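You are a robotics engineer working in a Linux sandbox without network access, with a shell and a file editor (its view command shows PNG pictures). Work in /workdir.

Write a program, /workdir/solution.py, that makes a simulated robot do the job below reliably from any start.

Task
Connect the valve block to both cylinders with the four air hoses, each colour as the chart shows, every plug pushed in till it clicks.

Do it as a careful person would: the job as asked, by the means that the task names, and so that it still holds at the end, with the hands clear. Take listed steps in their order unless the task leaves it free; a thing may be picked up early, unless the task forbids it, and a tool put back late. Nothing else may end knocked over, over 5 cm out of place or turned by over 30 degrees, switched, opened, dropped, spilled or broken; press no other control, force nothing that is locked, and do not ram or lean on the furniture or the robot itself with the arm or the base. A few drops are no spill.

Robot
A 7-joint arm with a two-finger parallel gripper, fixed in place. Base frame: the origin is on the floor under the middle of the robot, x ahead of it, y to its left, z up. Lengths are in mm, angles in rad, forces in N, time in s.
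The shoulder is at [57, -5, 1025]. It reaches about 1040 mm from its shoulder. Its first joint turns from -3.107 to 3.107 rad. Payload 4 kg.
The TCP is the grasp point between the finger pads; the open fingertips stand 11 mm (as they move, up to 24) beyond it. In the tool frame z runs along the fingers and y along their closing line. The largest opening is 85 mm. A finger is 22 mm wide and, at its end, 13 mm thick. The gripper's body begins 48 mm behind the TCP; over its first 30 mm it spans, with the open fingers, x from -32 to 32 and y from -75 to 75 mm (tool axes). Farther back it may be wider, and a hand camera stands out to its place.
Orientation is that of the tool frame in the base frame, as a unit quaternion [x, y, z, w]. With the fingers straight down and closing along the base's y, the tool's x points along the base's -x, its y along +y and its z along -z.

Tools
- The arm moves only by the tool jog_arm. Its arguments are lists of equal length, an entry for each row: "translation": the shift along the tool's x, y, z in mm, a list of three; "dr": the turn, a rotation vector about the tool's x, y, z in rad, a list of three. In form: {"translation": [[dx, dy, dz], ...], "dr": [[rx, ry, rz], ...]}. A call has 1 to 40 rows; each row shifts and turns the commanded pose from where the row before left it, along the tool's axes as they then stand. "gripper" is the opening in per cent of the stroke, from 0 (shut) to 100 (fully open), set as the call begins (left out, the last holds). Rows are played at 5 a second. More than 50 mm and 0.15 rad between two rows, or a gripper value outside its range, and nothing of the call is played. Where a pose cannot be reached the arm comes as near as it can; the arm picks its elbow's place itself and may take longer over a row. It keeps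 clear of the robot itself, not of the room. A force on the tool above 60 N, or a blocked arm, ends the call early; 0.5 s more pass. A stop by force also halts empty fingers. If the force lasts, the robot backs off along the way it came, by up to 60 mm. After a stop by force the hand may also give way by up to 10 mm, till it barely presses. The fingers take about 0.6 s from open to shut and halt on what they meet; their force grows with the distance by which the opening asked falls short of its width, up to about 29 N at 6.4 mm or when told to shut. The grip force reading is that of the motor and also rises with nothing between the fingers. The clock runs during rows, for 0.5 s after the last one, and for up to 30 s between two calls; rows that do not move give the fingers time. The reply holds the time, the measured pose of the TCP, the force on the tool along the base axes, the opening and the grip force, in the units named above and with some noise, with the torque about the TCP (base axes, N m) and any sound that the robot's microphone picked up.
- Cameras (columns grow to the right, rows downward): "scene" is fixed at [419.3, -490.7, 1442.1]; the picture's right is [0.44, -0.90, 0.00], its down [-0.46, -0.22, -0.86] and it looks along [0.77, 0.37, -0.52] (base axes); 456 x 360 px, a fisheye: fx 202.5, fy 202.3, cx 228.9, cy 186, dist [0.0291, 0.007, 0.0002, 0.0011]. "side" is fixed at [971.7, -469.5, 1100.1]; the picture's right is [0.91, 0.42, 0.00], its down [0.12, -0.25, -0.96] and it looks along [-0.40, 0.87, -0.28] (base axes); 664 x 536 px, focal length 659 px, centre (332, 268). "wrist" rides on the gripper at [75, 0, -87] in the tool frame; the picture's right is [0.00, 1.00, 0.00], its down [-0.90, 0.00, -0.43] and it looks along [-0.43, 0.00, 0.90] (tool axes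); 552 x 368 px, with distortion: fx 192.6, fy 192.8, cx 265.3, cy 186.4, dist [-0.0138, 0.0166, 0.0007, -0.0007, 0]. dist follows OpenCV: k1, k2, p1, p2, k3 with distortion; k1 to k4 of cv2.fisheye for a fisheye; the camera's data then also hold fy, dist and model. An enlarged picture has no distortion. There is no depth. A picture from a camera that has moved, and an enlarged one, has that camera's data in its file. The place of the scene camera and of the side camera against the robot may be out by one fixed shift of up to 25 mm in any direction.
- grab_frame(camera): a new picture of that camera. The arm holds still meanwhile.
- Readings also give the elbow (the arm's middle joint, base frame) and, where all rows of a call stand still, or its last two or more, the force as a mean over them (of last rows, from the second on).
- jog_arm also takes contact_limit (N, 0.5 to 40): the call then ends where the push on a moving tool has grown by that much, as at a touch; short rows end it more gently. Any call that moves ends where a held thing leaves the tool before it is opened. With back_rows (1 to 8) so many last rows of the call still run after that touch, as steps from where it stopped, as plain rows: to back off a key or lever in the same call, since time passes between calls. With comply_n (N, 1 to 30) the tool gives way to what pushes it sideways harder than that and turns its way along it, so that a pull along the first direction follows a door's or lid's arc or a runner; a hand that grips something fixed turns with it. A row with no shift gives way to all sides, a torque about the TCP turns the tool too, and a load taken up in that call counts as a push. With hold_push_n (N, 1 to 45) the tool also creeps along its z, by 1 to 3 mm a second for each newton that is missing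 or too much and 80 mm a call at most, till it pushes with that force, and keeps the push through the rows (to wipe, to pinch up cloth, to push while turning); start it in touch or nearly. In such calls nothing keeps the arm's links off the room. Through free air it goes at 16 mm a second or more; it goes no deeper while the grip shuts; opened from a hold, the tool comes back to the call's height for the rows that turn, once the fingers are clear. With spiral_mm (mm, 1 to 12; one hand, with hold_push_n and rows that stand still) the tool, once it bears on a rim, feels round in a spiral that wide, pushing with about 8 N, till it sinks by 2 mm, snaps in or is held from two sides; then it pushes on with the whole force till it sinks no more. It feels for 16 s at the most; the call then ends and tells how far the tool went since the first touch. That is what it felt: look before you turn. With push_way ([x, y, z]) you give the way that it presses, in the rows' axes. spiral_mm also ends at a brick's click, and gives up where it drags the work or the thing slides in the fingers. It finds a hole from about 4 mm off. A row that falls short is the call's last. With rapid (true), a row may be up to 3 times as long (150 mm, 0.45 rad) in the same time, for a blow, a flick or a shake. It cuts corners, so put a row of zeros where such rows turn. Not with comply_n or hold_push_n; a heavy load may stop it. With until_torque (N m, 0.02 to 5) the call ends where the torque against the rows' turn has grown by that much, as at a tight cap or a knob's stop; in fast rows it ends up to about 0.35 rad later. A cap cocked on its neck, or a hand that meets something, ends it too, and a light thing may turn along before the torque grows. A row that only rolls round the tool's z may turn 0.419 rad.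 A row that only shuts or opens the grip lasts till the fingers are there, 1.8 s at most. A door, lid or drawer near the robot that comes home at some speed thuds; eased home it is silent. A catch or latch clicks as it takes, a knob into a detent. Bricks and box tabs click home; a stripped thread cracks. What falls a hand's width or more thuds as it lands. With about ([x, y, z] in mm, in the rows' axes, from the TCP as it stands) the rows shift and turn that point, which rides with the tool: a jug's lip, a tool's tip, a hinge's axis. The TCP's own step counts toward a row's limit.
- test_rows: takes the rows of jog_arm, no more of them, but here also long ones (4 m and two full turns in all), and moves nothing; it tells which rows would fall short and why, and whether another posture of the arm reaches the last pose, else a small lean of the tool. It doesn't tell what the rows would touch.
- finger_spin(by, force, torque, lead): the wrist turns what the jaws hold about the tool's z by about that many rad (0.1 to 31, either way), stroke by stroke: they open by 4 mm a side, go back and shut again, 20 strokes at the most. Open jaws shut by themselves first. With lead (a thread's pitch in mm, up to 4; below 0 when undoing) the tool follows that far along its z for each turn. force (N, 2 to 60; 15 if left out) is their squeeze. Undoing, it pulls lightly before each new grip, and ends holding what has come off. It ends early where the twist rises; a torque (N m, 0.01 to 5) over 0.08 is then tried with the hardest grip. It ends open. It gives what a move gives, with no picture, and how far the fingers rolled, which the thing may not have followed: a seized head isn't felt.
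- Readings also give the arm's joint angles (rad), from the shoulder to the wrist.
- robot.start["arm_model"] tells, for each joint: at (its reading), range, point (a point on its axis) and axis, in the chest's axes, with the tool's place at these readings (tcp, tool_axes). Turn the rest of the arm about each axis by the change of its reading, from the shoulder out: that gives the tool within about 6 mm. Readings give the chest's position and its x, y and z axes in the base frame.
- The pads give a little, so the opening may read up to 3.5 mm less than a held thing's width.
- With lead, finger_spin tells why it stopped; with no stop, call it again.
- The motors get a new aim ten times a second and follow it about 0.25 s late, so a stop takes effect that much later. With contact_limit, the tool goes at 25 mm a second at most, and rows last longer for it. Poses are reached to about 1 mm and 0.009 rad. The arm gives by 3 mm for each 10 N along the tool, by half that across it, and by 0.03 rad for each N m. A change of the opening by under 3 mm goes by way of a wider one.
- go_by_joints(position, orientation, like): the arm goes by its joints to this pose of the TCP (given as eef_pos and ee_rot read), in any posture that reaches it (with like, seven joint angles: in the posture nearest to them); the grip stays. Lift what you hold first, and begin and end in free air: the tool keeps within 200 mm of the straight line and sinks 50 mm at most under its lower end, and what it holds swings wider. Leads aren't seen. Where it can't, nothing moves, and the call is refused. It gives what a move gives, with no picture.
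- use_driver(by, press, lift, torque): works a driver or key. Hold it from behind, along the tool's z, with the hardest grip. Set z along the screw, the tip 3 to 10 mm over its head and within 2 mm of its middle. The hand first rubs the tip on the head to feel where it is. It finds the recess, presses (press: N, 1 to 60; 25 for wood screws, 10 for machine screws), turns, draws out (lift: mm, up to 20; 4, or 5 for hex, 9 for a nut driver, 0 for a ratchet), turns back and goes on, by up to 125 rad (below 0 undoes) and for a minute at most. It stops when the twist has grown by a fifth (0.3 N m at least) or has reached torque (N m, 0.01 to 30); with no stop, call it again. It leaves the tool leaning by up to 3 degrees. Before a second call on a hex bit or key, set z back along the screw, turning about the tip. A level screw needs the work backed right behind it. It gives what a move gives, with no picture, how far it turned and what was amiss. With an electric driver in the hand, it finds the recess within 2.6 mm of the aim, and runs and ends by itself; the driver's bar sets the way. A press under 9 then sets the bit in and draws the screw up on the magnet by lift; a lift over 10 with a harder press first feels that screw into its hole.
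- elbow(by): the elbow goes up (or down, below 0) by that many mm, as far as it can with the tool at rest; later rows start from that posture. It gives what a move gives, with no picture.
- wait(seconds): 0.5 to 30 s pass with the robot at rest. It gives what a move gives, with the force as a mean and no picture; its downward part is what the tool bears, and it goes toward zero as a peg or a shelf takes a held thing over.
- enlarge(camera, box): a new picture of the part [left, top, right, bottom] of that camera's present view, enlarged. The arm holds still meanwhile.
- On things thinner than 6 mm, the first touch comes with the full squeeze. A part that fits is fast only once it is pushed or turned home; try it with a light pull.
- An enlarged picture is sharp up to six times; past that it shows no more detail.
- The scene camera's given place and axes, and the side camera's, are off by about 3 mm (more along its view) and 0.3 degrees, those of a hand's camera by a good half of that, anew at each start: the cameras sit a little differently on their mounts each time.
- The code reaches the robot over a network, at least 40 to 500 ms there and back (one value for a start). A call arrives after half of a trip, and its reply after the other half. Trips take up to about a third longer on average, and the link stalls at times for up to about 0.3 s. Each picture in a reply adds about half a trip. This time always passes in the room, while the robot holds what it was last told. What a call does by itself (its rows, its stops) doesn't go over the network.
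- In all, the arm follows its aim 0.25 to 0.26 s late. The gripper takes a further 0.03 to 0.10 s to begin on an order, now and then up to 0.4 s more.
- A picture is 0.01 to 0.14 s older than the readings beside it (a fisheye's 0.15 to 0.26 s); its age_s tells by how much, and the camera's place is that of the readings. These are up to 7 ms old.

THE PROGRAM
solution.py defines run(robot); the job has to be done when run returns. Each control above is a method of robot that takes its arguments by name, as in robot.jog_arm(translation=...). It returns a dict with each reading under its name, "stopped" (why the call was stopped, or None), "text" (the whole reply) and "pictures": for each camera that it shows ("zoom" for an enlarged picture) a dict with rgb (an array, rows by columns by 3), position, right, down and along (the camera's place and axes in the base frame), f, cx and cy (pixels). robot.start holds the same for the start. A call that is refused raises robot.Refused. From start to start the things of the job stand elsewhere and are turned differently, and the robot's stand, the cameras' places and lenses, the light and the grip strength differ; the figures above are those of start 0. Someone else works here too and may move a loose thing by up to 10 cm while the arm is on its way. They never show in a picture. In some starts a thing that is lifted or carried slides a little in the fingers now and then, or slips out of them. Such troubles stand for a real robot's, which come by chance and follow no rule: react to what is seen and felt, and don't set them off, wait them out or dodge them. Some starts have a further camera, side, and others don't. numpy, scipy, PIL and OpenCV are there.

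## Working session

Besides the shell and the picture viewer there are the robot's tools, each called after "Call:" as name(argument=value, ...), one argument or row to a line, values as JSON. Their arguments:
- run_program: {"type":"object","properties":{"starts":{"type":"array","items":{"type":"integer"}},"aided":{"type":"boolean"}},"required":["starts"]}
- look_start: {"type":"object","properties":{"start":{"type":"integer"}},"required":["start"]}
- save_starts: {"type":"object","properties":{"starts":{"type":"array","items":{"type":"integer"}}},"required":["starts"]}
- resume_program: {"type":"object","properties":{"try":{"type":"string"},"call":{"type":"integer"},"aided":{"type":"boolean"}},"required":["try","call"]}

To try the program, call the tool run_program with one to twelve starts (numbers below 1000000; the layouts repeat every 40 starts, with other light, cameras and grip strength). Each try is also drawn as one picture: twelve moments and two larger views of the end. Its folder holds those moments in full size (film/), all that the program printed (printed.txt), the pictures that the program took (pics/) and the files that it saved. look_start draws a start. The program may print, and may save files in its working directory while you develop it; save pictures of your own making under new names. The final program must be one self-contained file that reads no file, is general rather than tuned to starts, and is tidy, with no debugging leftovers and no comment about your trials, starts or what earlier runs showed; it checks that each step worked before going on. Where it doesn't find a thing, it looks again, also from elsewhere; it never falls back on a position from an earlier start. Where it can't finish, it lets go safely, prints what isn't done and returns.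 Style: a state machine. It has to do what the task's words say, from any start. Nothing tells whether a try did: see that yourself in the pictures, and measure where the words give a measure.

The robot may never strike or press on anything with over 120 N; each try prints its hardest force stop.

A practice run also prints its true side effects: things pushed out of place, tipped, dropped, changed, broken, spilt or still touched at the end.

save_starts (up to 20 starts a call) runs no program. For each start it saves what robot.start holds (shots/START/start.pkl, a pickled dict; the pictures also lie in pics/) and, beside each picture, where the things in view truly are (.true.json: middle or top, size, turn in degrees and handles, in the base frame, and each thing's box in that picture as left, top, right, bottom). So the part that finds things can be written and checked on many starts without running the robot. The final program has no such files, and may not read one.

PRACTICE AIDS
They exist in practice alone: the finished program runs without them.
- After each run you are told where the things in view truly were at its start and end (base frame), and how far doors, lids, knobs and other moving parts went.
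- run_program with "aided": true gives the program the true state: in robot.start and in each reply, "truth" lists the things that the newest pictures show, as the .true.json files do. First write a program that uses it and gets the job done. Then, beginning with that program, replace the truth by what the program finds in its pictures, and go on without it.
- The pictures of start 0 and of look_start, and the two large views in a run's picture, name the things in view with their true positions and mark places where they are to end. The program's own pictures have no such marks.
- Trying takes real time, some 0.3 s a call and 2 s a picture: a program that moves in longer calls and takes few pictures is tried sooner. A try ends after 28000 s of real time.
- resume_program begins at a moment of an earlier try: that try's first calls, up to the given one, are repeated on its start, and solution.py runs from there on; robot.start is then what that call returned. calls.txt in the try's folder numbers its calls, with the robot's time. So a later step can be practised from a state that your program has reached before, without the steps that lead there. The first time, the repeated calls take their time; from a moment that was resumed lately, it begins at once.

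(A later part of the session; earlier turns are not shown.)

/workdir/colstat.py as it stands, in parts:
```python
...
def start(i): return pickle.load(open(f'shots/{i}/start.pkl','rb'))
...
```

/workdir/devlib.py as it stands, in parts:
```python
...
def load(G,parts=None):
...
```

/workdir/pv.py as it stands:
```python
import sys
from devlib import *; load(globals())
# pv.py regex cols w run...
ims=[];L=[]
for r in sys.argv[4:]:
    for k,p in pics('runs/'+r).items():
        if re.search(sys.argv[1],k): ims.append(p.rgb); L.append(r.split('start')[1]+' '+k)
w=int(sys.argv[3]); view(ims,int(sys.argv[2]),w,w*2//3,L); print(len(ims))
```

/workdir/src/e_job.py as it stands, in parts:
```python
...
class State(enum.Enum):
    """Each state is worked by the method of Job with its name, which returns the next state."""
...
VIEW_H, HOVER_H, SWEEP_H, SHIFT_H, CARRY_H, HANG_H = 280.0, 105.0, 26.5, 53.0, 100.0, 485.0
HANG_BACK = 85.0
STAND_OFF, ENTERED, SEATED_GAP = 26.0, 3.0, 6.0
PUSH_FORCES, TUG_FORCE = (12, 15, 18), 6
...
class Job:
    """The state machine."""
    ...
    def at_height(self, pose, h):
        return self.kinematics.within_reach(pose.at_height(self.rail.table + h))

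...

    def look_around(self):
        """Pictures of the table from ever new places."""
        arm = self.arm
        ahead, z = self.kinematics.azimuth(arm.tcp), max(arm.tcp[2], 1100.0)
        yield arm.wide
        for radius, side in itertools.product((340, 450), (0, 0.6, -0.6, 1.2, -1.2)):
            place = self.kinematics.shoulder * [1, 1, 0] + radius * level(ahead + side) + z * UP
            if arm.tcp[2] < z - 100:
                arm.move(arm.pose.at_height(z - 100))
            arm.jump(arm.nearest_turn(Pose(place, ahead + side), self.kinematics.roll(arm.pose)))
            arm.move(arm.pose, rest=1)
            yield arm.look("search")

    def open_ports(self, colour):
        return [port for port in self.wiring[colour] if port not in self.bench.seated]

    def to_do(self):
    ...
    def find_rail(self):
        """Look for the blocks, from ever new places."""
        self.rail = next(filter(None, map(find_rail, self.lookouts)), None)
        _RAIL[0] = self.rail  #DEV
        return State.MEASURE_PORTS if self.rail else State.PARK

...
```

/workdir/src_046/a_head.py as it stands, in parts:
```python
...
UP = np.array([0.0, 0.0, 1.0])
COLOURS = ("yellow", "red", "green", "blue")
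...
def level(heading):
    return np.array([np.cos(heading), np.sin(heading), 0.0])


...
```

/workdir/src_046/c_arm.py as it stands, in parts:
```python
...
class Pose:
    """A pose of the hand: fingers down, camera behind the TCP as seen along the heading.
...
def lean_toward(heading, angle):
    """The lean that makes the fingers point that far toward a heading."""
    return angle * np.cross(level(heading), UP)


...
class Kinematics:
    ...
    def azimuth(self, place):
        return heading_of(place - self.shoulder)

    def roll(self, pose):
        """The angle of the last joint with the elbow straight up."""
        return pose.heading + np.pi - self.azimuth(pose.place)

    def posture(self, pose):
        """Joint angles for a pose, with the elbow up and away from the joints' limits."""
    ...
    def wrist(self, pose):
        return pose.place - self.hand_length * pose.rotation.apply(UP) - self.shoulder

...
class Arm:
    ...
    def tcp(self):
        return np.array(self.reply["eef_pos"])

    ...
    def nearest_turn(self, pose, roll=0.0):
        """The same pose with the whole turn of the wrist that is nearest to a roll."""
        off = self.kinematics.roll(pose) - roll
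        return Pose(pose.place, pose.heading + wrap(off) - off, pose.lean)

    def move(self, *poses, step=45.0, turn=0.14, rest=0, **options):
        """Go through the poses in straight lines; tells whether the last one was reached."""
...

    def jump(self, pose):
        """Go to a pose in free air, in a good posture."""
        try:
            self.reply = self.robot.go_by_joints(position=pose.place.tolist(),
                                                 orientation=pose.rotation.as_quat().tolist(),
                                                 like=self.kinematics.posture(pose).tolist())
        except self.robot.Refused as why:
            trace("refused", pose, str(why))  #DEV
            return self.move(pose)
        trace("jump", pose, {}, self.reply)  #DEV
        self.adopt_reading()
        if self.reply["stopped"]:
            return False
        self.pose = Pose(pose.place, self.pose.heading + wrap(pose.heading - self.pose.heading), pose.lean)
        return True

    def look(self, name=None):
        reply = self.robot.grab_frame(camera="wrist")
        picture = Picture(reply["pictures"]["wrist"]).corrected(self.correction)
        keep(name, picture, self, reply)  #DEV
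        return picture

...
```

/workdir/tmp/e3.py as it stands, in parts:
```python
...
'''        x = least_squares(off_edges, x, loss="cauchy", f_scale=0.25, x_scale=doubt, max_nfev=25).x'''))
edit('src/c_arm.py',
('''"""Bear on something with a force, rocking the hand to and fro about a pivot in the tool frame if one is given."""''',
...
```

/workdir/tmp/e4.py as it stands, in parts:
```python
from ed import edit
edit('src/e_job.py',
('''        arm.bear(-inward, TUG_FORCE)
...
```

View /workdir/tmp/z.png

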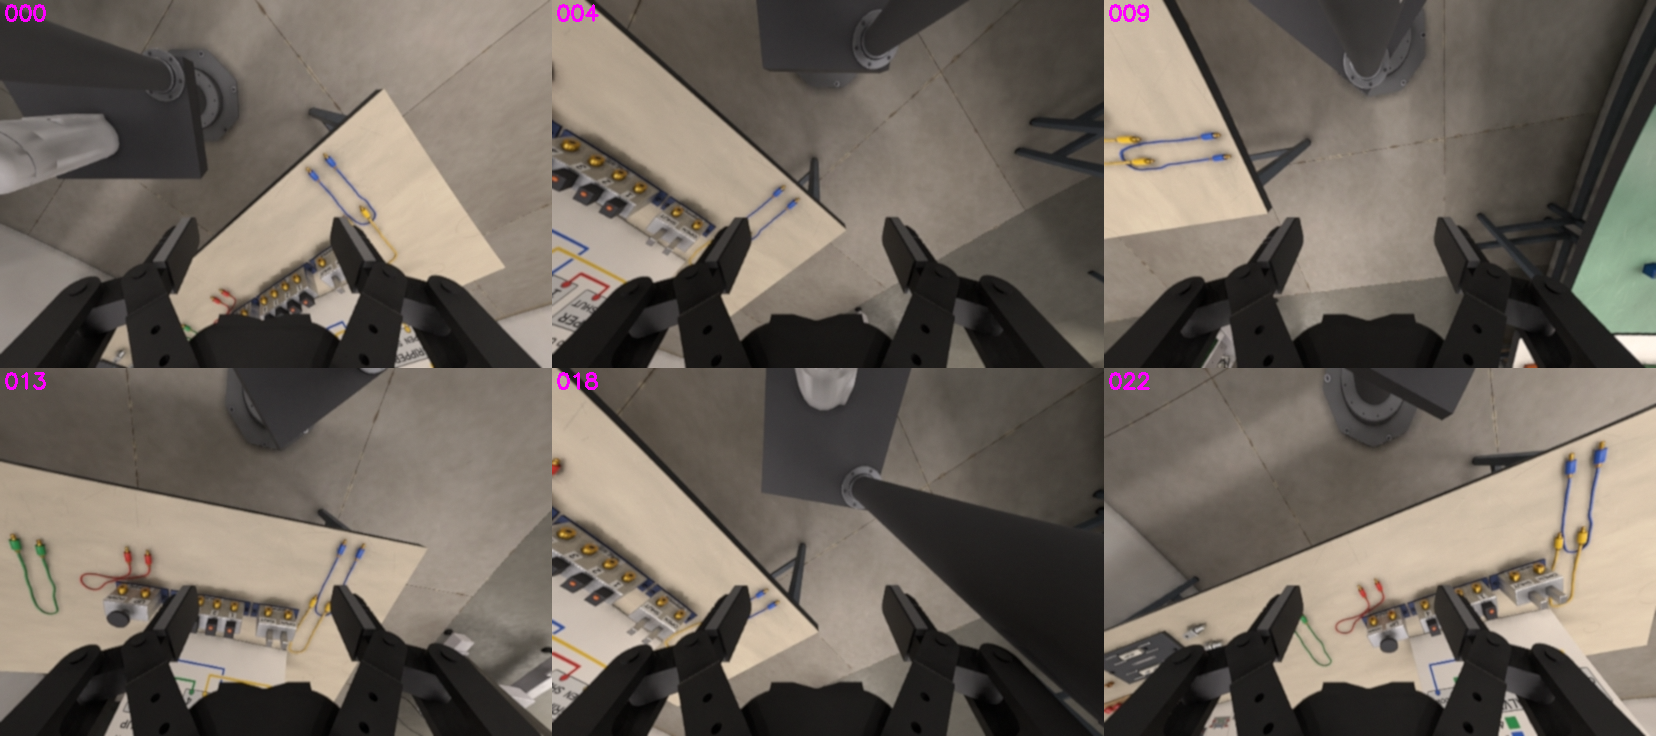

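```bash
cd /workdir; python3 - <<'E'
import glob,cv2,numpy as np
F=[f for f in sorted(glob.glob('/workdir/runs/046_start221/pics/*wrist.png'))]
ims=[cv2.putText(cv2.imread(f),f[-13:-10],(4,20),0,0.7,(255,0,255),2) for f in F][6:]
ims.append(cv2.resize(cv2.imread('/workdir/runs/046_start221/pics/000_scene.png'),(552,368)))
cv2.imwrite('/workdir/tmp/z.png',np.vstack([np.hstack(ims[:3]),np.hstack(ims[3:6])]))
from collections import Counter
C=Counter(); L=[]
for r in sorted(glob.glob('/workdir/runs/0[34]*')):
    try: calls=[l.split()[-1] for l in open(r+'/calls.txt')]
    except: continue
    if 'enlarge' not in calls: n=99
    else: n=calls[:calls.index('enlarge')].count('grab_frame')-1
    C[n]+=1
    if n>=3: L.append((r[-12:],n))
print(sorted(C.items())); print(L)
E
cat devlib.py; cat t_rail2.py; ls shots | wc -l
```

```text
[(0, 89), (1, 11), (5, 1), (6, 3), (7, 1), (99, 1)]
[('/032_start56', 7), ('042_start147', 6), ('044_start147', 6), ('045_start147', 6), ('046_start213', 5), ('046_start221', 99)]
import pickle,glob,re
from sheet import sheet
def loadall(path):
    out=[]
    with open(path,'rb') as f:
        while True:
            try: out.append(pickle.load(f))
            except EOFError: return out
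def load(G,parts=None):
    n=G['__name__']; G['__name__']='offline'
    import sys,types; sys.modules.setdefault('offline',types.ModuleType('offline'))
    for f in sorted(glob.glob('src/[a-z]_*.py'))+['src/dev.py']: exec(compile(open(f).read(),f,'exec'),G)
    G['__name__']=n
    def pics(run):
        P={}
        for k,d in loadall(rundir(run)+'/pics.pkl'):
            p=G['Picture'].__new__(G['Picture']); p.__dict__.update(d); P[k]=p
        return P
    G['pics']=pics; G['np'].set_printoptions(precision=2,suppress=True,linewidth=200)
def rundir(run): return run if '/' in str(run) else sorted(glob.glob('runs/%03d_*'%int(run)))[-1]
def notes(run): return loadall(rundir(run)+'/notes.pkl')
def view(ims,cols=3,w=552,h=368,labels=None,name='tmp/a.png'):
    import cv2; cv2.imwrite(name,sheet(ims,cols,w,h,labels)[:,:,::-1])
from devlib import *; load(globals())
from colstat import start
ims=[]
for i in (4,5,9,20,21,22,26,35):
    p=Picture(start(i)['pictures']['wrist'])
    r, g, b = np.moveaxis(p.rgb / table_colour(p.rgb), -1, 0)
    orange = (r - b) * (r > 1.25 * g); around = ndimage.median_filter(g, size=11)
    spots, areas = blobs((orange > 0.2) & (around < 0.5), orange)
    im=p.rgb.copy()
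    for s in spots: cv2.circle(im,(int(s[0]),int(s[1])),6,(0,255,255),1)
    ims.append(im[60:300,120:552]); print(i,areas)
cv2.imwrite('tmp/a.png',sheet(ims,4,432,240)[:,:,::-1])
40
```

View /workdir/tmp/z.png

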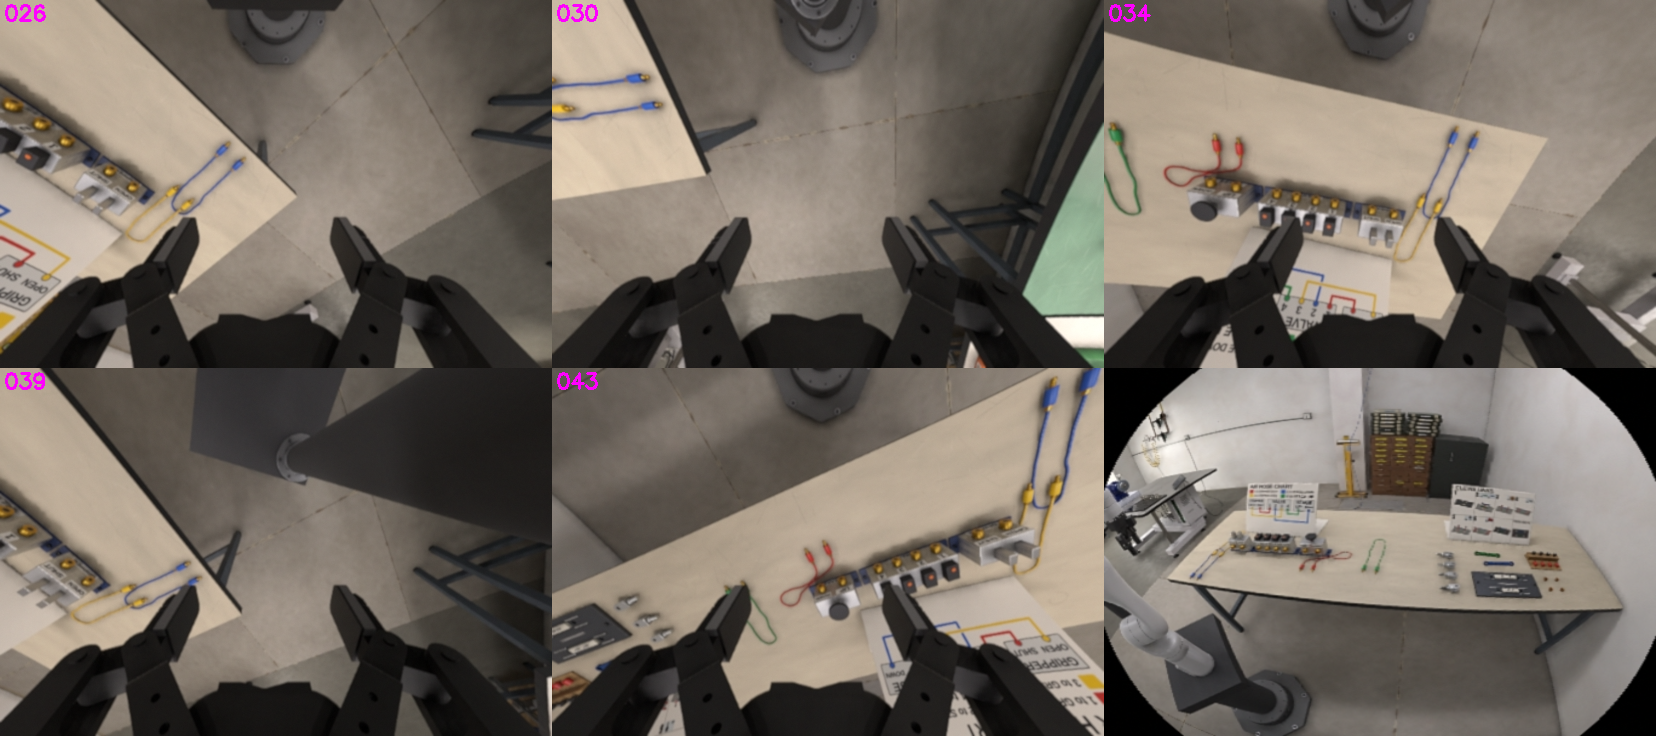

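```bash
cd /workdir; python3 - <<'E'
p='src/e_job.py'; s=open(p).read()
a=s.index("    def look_around(self):"); b=s.index("    def open_ports(self")
new='''    def look_around(self):
        """Pictures of the table from ever new places; the hand leans outward, so that the fingers hide little."""
        arm = self.arm
        ahead, z = self.kinematics.azimuth(arm.tcp), max(arm.tcp[2], 1100.0)
        yield arm.wide
        for radius, pitch, sides in LOOKOUTS:
            for heading in ahead + np.array(sides):
                place = self.kinematics.shoulder * [1, 1, 0] + radius * level(heading) + z * UP
                pose = Pose(place, heading, lean_toward(heading, pitch))
                if arm.tcp[2] < z - 100:
                    arm.move(arm.pose.at_height(z - 100))
                arm.jump(arm.nearest_turn(pose, self.kinematics.roll(arm.pose)))
                arm.move(arm.pose, rest=1)
                yield arm.look("search")

'''
s=s[:a]+new+s[b:]
s=s.replace('''HANG_BACK = 85.0
''','''# Rounds of looking for the rail: the hand's distance from the shoulder, its lean, and its swings to the side.
LOOKOUTS = ((400, 0.4, (0, -0.6, 0.6, 1.2, -1.2)), (470, 0.25, (-0.9, -0.3, 0.3, 0.9)),
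            (450, 0.0, (0.6, 0, -0.6, -1.2, 1.2)))
HANG_BACK = 85.0
''')
open(p,'w').write(s)
E
cat > hook_search.py <<'E'

def run(robot):
    job=Job(robot); found=[]
    for p in job.lookouts: found.append(find_rail(p))
    good=[r for r in found if r]
    if not good: print('SEARCH none'); return
    o=np.median([r.origin for r in good],axis=0)
    print('SEARCH',' '.join('%2.0f'%np.linalg.norm(r.origin-o) if r else ' -' for r in found),o.round())
E
./build.sh hook_search.py
```

```text
(no output)
```

Call:
run_program(
  starts=[221,147,213,56,200,214],
  aided=false,
)

```text
start 221: the program ran to its end; ended at 67 s after 47 calls; force stops 0; side effects: none; picture: runs/047_start221/film.png
truly, at the start (base frame, mm): red air hose middle [699.0, 228.0, 743.0]; red plug middle [574.0, 238.0, 747.0], turned -42.0 degrees; red plug middle [611.0, 204.0, 747.0], turned -42.0 degrees; blue air hose middle [225.0, 594.0, 743.0]; blue plug middle [115.0, 524.0, 747.0], turned -46.0 degrees; blue plug middle [150.0, 488.0, 747.0], turned -46.0 degrees; yellow air hose middle [370.0, 697.0, 744.0]; yellow plug middle [256.0, 635.0, 748.0], turned -50.0 degrees; yellow plug middle [287.0, 597.0, 747.0], turned -51.0 degrees; green air hose middle [882.0, 140.0, 743.0]; green plug middle [768.0, 76.0, 747.0], turned -50.0 degrees; green plug middle [801.0, 38.0, 747.0], turned -50.0 degrees
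truly, at the end (base frame, mm): red air hose middle [699.0, 228.0, 743.0]; red plug middle [574.0, 238.0, 747.0], turned -42.0 degrees; red plug middle [611.0, 204.0, 747.0], turned -42.0 degrees; blue air hose middle [225.0, 594.0, 743.0]; blue plug middle [115.0, 524.0, 747.0], turned -46.0 degrees; blue plug middle [150.0, 488.0, 747.0], turned -46.0 degrees; yellow air hose middle [370.0, 697.0, 744.0]; yellow plug middle [256.0, 635.0, 748.0], turned -50.0 degrees; yellow plug middle [287.0, 597.0, 747.0], turned -51.0 degrees; green air hose middle [882.0, 140.0, 743.0]; green plug middle [768.0, 76.0, 747.0], turned -50.0 degrees; green plug middle [801.0, 38.0, 747.0], turned -50.0 degrees
SEARCH  -  -  0  -  -  2  1  1  -  -  -  -  -  -  1 [512. 411. 741.]

start 147: the program ran to its end; ended at 63 s after 44 calls; force stops 0; side effects: none; picture: runs/047_start147/film.png
truly, at the start (base frame, mm): red air hose middle [748.0, 206.0, 744.0]; red plug middle [661.0, 113.0, 748.0], turned -31.0 degrees; red plug middle [698.0, 84.0, 747.0], turned -33.0 degrees; blue air hose middle [55.0, 741.0, 743.0]; blue plug middle [-10.0, 628.0, 747.0], turned -19.0 degrees; blue plug middle [38.0, 612.0, 747.0], turned -19.0 degrees; yellow air hose middle [288.0, 682.0, 743.0]; yellow plug middle [197.0, 614.0, 747.0], turned -66.0 degrees; yellow plug middle [217.0, 568.0, 747.0], turned -66.0 degrees; green air hose middle [645.0, 120.0, 743.0]; green plug middle [519.0, 85.0, 747.0], turned -64.0 degrees; green plug middle [541.0, 40.0, 747.0], turned -64.0 degrees
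truly, at the end (base frame, mm): red air hose middle [748.0, 206.0, 744.0]; red plug middle [661.0, 113.0, 748.0], turned -31.0 degrees; red plug middle [698.0, 84.0, 747.0], turned -33.0 degrees; blue air hose middle [55.0, 741.0, 743.0]; blue plug middle [-10.0, 628.0, 747.0], turned -19.0 degrees; blue plug middle [38.0, 612.0, 747.0], turned -19.0 degrees; yellow air hose middle [288.0, 682.0, 743.0]; yellow plug middle [197.0, 614.0, 747.0], turned -66.0 degrees; yellow plug middle [217.0, 568.0, 747.0], turned -66.0 degrees; green air hose middle [645.0, 120.0, 743.0]; green plug middle [519.0, 85.0, 747.0], turned -64.0 degrees; green plug middle [541.0, 40.0, 747.0], turned -64.0 degrees
SEARCH  -  1  0  -  -  -  -  0  2  -  -  1  0  -  - [440. 411. 740.]

start 213: the program ran to its end; ended at 63 s after 46 calls; force stops 0; side effects: none; picture: runs/047_start213/film.png
truly, at the start (base frame, mm): red air hose middle [513.0, 289.0, 743.0]; red plug middle [394.0, 250.0, 747.0], turned -23.0 degrees; red plug middle [440.0, 230.0, 747.0], turned -23.0 degrees; blue air hose middle [179.0, 781.0, 743.0]; blue plug middle [51.0, 756.0, 747.0], turned -68.0 degrees; blue plug middle [70.0, 710.0, 747.0], turned -68.0 degrees; yellow air hose middle [226.0, 574.0, 774.0]; yellow plug middle [115.0, 526.0, 747.0], turned -49.0 degrees; yellow plug middle [148.0, 488.0, 748.0], turned -49.0 degrees; green air hose middle [766.0, 236.0, 743.0]; green plug middle [638.0, 213.0, 747.0], turned -69.0 degrees; green plug middle [656.0, 167.0, 747.0], turned -69.0 degrees
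truly, at the end (base frame, mm): red air hose middle [513.0, 289.0, 743.0]; red plug middle [394.0, 250.0, 747.0], turned -23.0 degrees; red plug middle [440.0, 230.0, 747.0], turned -23.0 degrees; blue air hose middle [179.0, 781.0, 743.0]; blue plug middle [51.0, 756.0, 747.0], turned -68.0 degrees; blue plug middle [70.0, 710.0, 747.0], turned -68.0 degrees; yellow air hose middle [226.0, 574.0, 774.0]; yellow plug middle [115.0, 526.0, 747.0], turned -49.0 degrees; yellow plug middle [148.0, 488.0, 748.0], turned -49.0 degrees; green air hose middle [766.0, 236.0, 743.0]; green plug middle [638.0, 213.0, 747.0], turned -69.0 degrees; green plug middle [656.0, 167.0, 747.0], turned -69.0 degrees
SEARCH  -  2  1  -  -  -  2  1  -  -  -  2  2  -  - [368. 478. 740.]

start 56: the program ran to its end; ended at 68 s after 42 calls; force stops 0; side effects: none; picture: runs/047_start56/film.png
truly, at the start (base frame, mm): red air hose middle [570.0, 198.0, 743.0]; red plug middle [455.0, 139.0, 747.0], turned -21.0 degrees; red plug middle [501.0, 121.0, 747.0], turned -21.0 degrees; blue air hose middle [198.0, 738.0, 743.0]; blue plug middle [84.0, 673.0, 747.0], turned -50.0 degrees; blue plug middle [117.0, 635.0, 747.0], turned -50.0 degrees; yellow air hose middle [188.0, 588.0, 743.0]; yellow plug middle [69.0, 564.0, 747.0], turned -81.0 degrees; yellow plug middle [77.0, 515.0, 747.0], turned -81.0 degrees; green air hose middle [729.0, 53.0, 743.0]; green plug middle [599.0, 62.0, 747.0], turned -83.0 degrees; green plug middle [605.0, 13.0, 747.0], turned -83.0 degrees
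truly, at the end (base frame, mm): red air hose middle [570.0, 198.0, 743.0]; red plug middle [455.0, 139.0, 747.0], turned -21.0 degrees; red plug middle [501.0, 121.0, 747.0], turned -21.0 degrees; blue air hose middle [198.0, 738.0, 743.0]; blue plug middle [84.0, 673.0, 747.0], turned -50.0 degrees; blue plug middle [117.0, 635.0, 747.0], turned -50.0 degrees; yellow air hose middle [188.0, 588.0, 743.0]; yellow plug middle [69.0, 564.0, 747.0], turned -81.0 degrees; yellow plug middle [77.0, 515.0, 747.0], turned -81.0 degrees; green air hose middle [729.0, 53.0, 743.0]; green plug middle [599.0, 62.0, 747.0], turned -83.0 degrees; green plug middle [605.0, 13.0, 747.0], turned -83.0 degrees
SEARCH  -  -  -  1  0  -  -  -  2  1  1  -  -  -  1 [437. 410. 741.]

start 200: the program ran to its end; ended at 75 s after 42 calls; force stops 0; side effects: none; picture: runs/047_start200/film.png
truly, at the start (base frame, mm): red air hose middle [706.0, 123.0, 743.0]; red plug middle [609.0, 32.0, 747.0], turned -31.0 degrees; red plug middle [652.0, 7.0, 747.0], turned -31.0 degrees; blue air hose middle [234.0, 604.0, 743.0]; blue plug middle [106.0, 580.0, 747.0], turned -68.0 degrees; blue plug middle [125.0, 533.0, 747.0], turned -68.0 degrees; yellow air hose middle [384.0, 630.0, 743.0]; yellow plug middle [273.0, 564.0, 747.0], turned -50.0 degrees; yellow plug middle [305.0, 526.0, 747.0], turned -47.0 degrees; green air hose middle [924.0, 119.0, 743.0]; green plug middle [799.0, 83.0, 747.0], turned -63.0 degrees; green plug middle [821.0, 38.0, 747.0], turned -63.0 degrees
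truly, at the end (base frame, mm): red air hose middle [706.0, 123.0, 743.0]; red plug middle [609.0, 32.0, 747.0], turned -31.0 degrees; red plug middle [652.0, 7.0, 747.0], turned -31.0 degrees; blue air hose middle [234.0, 604.0, 743.0]; blue plug middle [106.0, 580.0, 747.0], turned -68.0 degrees; blue plug middle [125.0, 533.0, 747.0], turned -68.0 degrees; yellow air hose middle [384.0, 630.0, 743.0]; yellow plug middle [273.0, 564.0, 747.0], turned -50.0 degrees; yellow plug middle [305.0, 526.0, 747.0], turned -47.0 degrees; green air hose middle [924.0, 119.0, 743.0]; green plug middle [799.0, 83.0, 747.0], turned -63.0 degrees; green plug middle [821.0, 38.0, 747.0], turned -63.0 degrees
SEARCH  2  0  -  2  -  -  -  2  1  3  -  -  -  -  - [548. 374. 740.]

start 214: the program ran to its end; ended at 67 s after 42 calls; force stops 0; side effects: none; picture: runs/047_start214/film.png
truly, at the start (base frame, mm): red air hose middle [491.0, -387.0, 743.0]; red plug middle [366.0, -343.0, 747.0], turned -72.0 degrees; red plug middle [382.0, -390.0, 747.0], turned -72.0 degrees; blue air hose middle [503.0, 408.0, 739.0]; blue plug middle [383.0, 358.0, 748.0], turned -55.0 degrees; blue plug middle [412.0, 317.0, 747.0], turned -55.0 degrees; yellow air hose middle [525.0, 158.0, 743.0]; yellow plug middle [409.0, 151.0, 747.0], turned -95.0 degrees; yellow plug middle [405.0, 101.0, 747.0], turned -95.0 degrees; green air hose middle [616.0, -596.0, 743.0]; green plug middle [486.0, -583.0, 747.0], turned -85.0 degrees; green plug middle [491.0, -633.0, 747.0], turned -85.0 degrees; hose chart middle [752.0, -49.0, 873.0], turned -92.0 degrees
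truly, at the end (base frame, mm): red air hose middle [491.0, -387.0, 743.0]; red plug middle [366.0, -343.0, 747.0], turned -72.0 degrees; red plug middle [382.0, -390.0, 747.0], turned -72.0 degrees; blue air hose middle [503.0, 408.0, 739.0]; blue plug middle [383.0, 358.0, 748.0], turned -55.0 degrees; blue plug middle [412.0, 317.0, 747.0], turned -55.0 degrees; yellow air hose middle [525.0, 158.0, 743.0]; yellow plug middle [409.0, 151.0, 747.0], turned -95.0 degrees; yellow plug middle [405.0, 101.0, 747.0], turned -95.0 degrees; green air hose middle [616.0, -596.0, 743.0]; green plug middle [486.0, -583.0, 747.0], turned -85.0 degrees; green plug middle [491.0, -633.0, 747.0], turned -85.0 degrees
SEARCH  0  1  -  1  -  -  -  1  1  -  1  1  1  -  - [ 499. -120.  743.]
```

```bash
cd /workdir; cp tmp/final_046.py solution.py; grep -cE "refused|stopped|out of reach" runs/047_*/log.txt; python3 pv.py "00[0-5]_" 3 500 047_start221
```

```text
runs/047_start147/log.txt:4
runs/047_start200/log.txt:0
runs/047_start213/log.txt:7
runs/047_start214/log.txt:0
runs/047_start221/log.txt:8
runs/047_start56/log.txt:0
6
```

View /workdir/tmp/a.png

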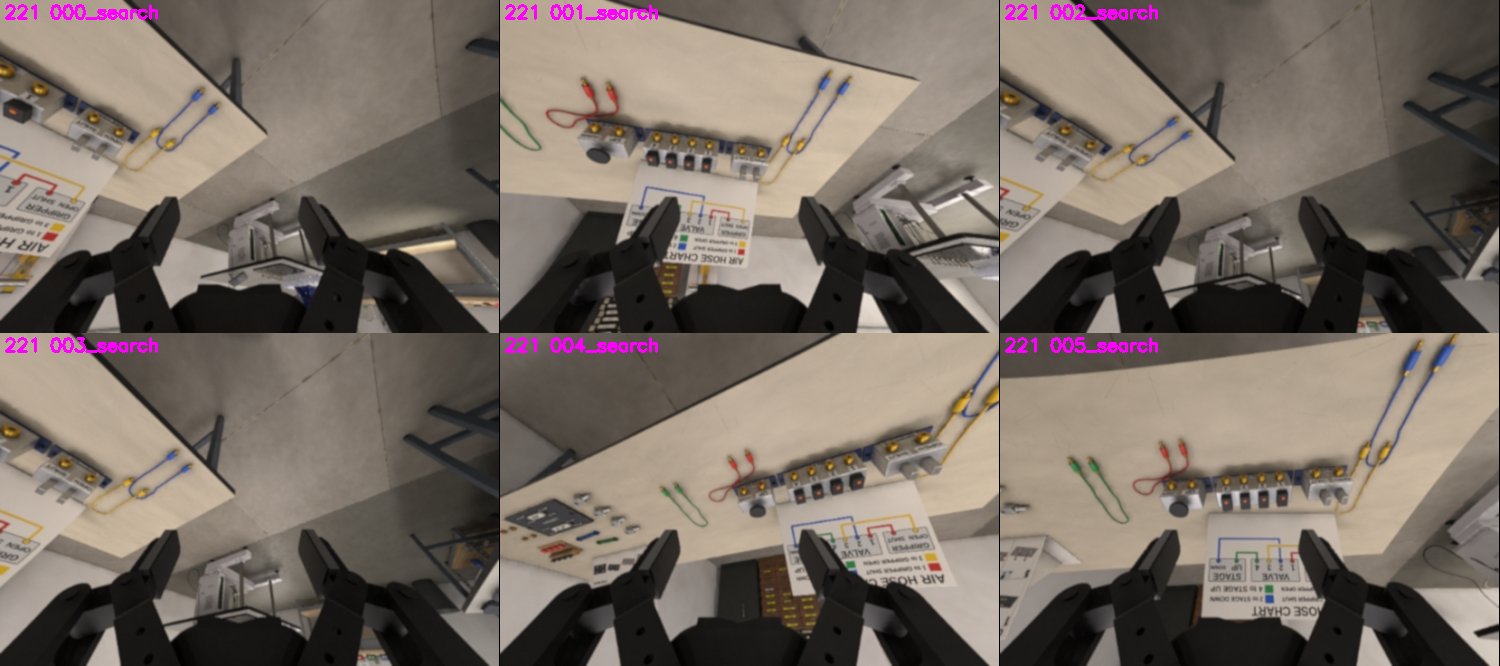

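```bash
cd /workdir; grep -hE "refused|stopped|out of reach" runs/047_start221/log.txt runs/047_start147/log.txt | cut -c1-330; grep -h "" runs/047_start221/log.txt | head -14 | cut -c1-170; python3 - <<'E'
import pickle,numpy as np
a=[]
for i in range(40):
    s=pickle.load(open('/workdir/shots/%d/start.pkl'%i,'rb')); p=s['eef_pos']; a.append((round(np.degrees(np.arctan2(p[1],p[0]-57))),round(np.hypot(p[0]-57,p[1])),round(p[2])))
print(a)
E
```

```text
refused P([-171.0 326.6 1100.0] 125 l0.40) it found no way there; nothing moved
  14 move P([-171.0 326.6 1100.0] 125 l0.40)  err[169.6 3.1 1.1] F[0.4 0.7 -0.6] gap 85.0 q3 0.3 q7 3.01 out of reach, approached as far as the arm can: row 8 (row 8: the arm would meet the robot's body; short by 21.0 mm and 0.052 rad)
refused P([-315.0 139.1 1100.0] 160 l0.40) it found no way there; nothing moved
  17 move P([-315.0 139.1 1100.0] 160 l0.40)  err[314.1 190.6 1.2] F[-0.3 0.7 0.3] gap 85.0 q3 0.3 q7 3.01 out of reach, approached as far as the arm can: row 1 (row 1: the arm would meet the robot's body; short by 33.0 mm and 0.105 rad)
refused P([-312.7 286.4 1100.0] 142 l0.25) it found no way there; nothing moved
refused P([-199.8 367.4 1100.0] 125 l0.00) it found no way there; nothing moved
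refused P([-361.9 156.5 1100.0] 160 l0.00) it found no way there; nothing moved
  65 move P([-361.9 156.5 1100.0] 160 l0.00)  err[416.0 6.7 -2.6] F[0.4 -0.1 -0.7] gap 85.0 q3 -2.6 q7 2.65 out of reach, approached as far as the arm can: row 10 (row 10: the arm would meet the robot's body; short by 17.0 mm and 0.052 rad)
refused P([-179.1 320.7 1100.0] 127 l0.40) it found no way there; nothing moved
  16 move P([-179.1 320.7 1100.0] 127 l0.40)  err[121.2 42.5 1.2] F[0.7 0.5 -0.8] gap 85.1 q3 0.6 q7 3.02 out of reach, approached as far as the arm can: row 3 (row 3: the arm would meet the robot's body; short by 9.0 mm and 0.017 rad)
refused P([-208.9 360.8 1100.0] 127 l0.00) it found no way there; nothing moved
  62 move P([-208.9 360.8 1100.0] 127 l0.00)  err[241.7 -152.1 -0.3] F[0.3 1.2 0.4] gap 85.1 q3 -2.6 q7 2.64 out of reach, approached as far as the arm can: row 13 (row 13: the arm would meet the robot's body; short by 23.0 mm and 0.07 rad)
  5 jump P([53.8 400.0 1100.0] 91 l0.40)  err[-0.2 -0.1 0.4] F[0.1 -0.6 0.3] gap 85.0 q3 0.7 q7 3.02 
  6 move P([53.8 400.0 1100.0] 91 l0.40)  err[-0.2 -0.1 0.4] F[0.1 -0.1 0.1] gap 85.0 q3 0.7 q7 3.02 
pic 000_search
  10 jump P([280.7 333.6 1100.0] 57 l0.40)  err[0.8 -0.5 0.1] F[-0.4 -0.5 -0.4] gap 85.0 q3 0.7 q7 3.03 
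  11 move P([280.7 333.6 1100.0] 57 l0.40)  err[0.3 -0.0 0.0] F[-0.1 0.2 -0.2] gap 85.0 q3 0.7 q7 3.02 
pic 001_search
refused P([-171.0 326.6 1100.0] 125 l0.40) it found no way there; nothing moved
  14 move P([-171.0 326.6 1100.0] 125 l0.40)  err[169.6 3.1 1.1] F[0.4 0.7 -0.6] gap 85.0 q3 0.3 q7 3.01 out of reach, approached as far as the arm can: row 8 (row 8: the
  15 move P([-1.4 329.7 1101.1] 99 l0.34)  err[0.5 0.0 0.1] F[0.1 -0.0 0.0] gap 85.0 q3 0.3 q7 3.01 
pic 002_search
refused P([-315.0 139.1 1100.0] 160 l0.40) it found no way there; nothing moved
  17 move P([-315.0 139.1 1100.0] 160 l0.40)  err[314.1 190.6 1.2] F[-0.3 0.7 0.3] gap 85.0 q3 0.3 q7 3.01 out of reach, approached as far as the arm can: row 1 (row 1: t
  18 move P([-0.9 329.7 1101.2] 99 l0.34)  err[0.0 0.0 0.0] F[0.3 0.1 0.0] gap 85.0 q3 0.3 q7 3.01 
pic 003_search
[(12, 404, 1087), (47, 419, 1088), (3, 447, 1031), (12, 404, 1126), (7, 403, 1025), (83, 450, 1071), (26, 408, 1070), (18, 401, 1063), (-21, 406, 1053), (24, 407, 1086), (52, 338, 1126), (-27, 492, 1028), (25, 408, 1037), (64, 435, 1044), (-28, 409, 1085), (3, 469, 1030), (26, 434, 1069), (-11, 416, 1079), (82, 364, 1086), (14, 440, 1081), (44, 379, 1076), (51, 414, 1038), (-45, 334, 1129), (83, 365, 1124), (38, 402, 1130), (102, 384, 1095), (17, 405, 1046), (66, 433, 1083), (15, 405, 1104), (73, 440, 1029), (49, 421, 1103), (44, 417, 1092), (14, 404, 1076), (57, 418, 1076), (-40, 473, 1033), (0, 403, 1070), (29, 442, 1032), (83, 434, 1043), (21, 406, 1103), (-47, 445, 1055)]
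```

```bash
cd /workdir; python3 - <<'E'
p='src/e_job.py'; s=open(p).read()
old='''                arm.jump(arm.nearest_turn(pose, self.kinematics.roll(arm.pose)))
                arm.move(arm.pose, rest=1)
                yield arm.look("search")
'''
new='''                if arm.jump(arm.nearest_turn(pose, self.kinematics.roll(arm.pose)), or_straight=False):
                    arm.move(arm.pose, rest=1)
                    yield arm.look("search")
'''
assert old in s; s=s.replace(old,new)
old='ahead, z = self.kinematics.azimuth(arm.tcp), max'
assert old in s; s=s.replace(old,'ahead, z = self.kinematics.azimuth(arm.tcp) / 2, max')
s=s.replace('''LOOKOUTS = ((400, 0.4, (0, -0.6, 0.6, 1.2, -1.2)), (470, 0.25, (-0.9, -0.3, 0.3, 0.9)),
            (450, 0.0, (0.6, 0, -0.6, -1.2, 1.2)))''','''LOOKOUTS = ((400, 0.4, (0, 0.6, 1.2, -0.6, -1.2)), (470, 0.25, (-0.9, -0.3, 0.3, 0.9)),
            (450, 0.0, (1.2, 0.6, 0, -0.6, -1.2)))''')
open(p,'w').write(s)
p='src/c_arm.py'; s=open(p).read()
old='''    def jump(self, pose):
        """Go to a pose in free air, in a good posture."""
'''
new='''    def jump(self, pose, or_straight=True):
        """Go to a pose in free air, in a good posture, or else in a straight line; tells whether it was reached."""
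'''
assert old in s; s=s.replace(old,new)
s=s.replace("            return self.move(pose)\n","            return or_straight and self.move(pose)\n")
open(p,'w').write(s)
E
cat > hook_early.py <<'E'

def _choose(job):
    ok=job.wiring=={'yellow': (0, 4), 'red': (1, 2), 'green': (5, 6), 'blue': (3, 7)}
    K=[k.split('_')[1] for k in _KEPT]
    print('EARLY','ok' if ok else job.wiring,{k:K.count(k) for k in('search','ports','chart','chartz')},[len(job.bench.plugs[c]) for c in COLOURS])
    return State.DONE
Job.choose=_choose
E
./build.sh hook_early.py
```

```text
(no output)
```

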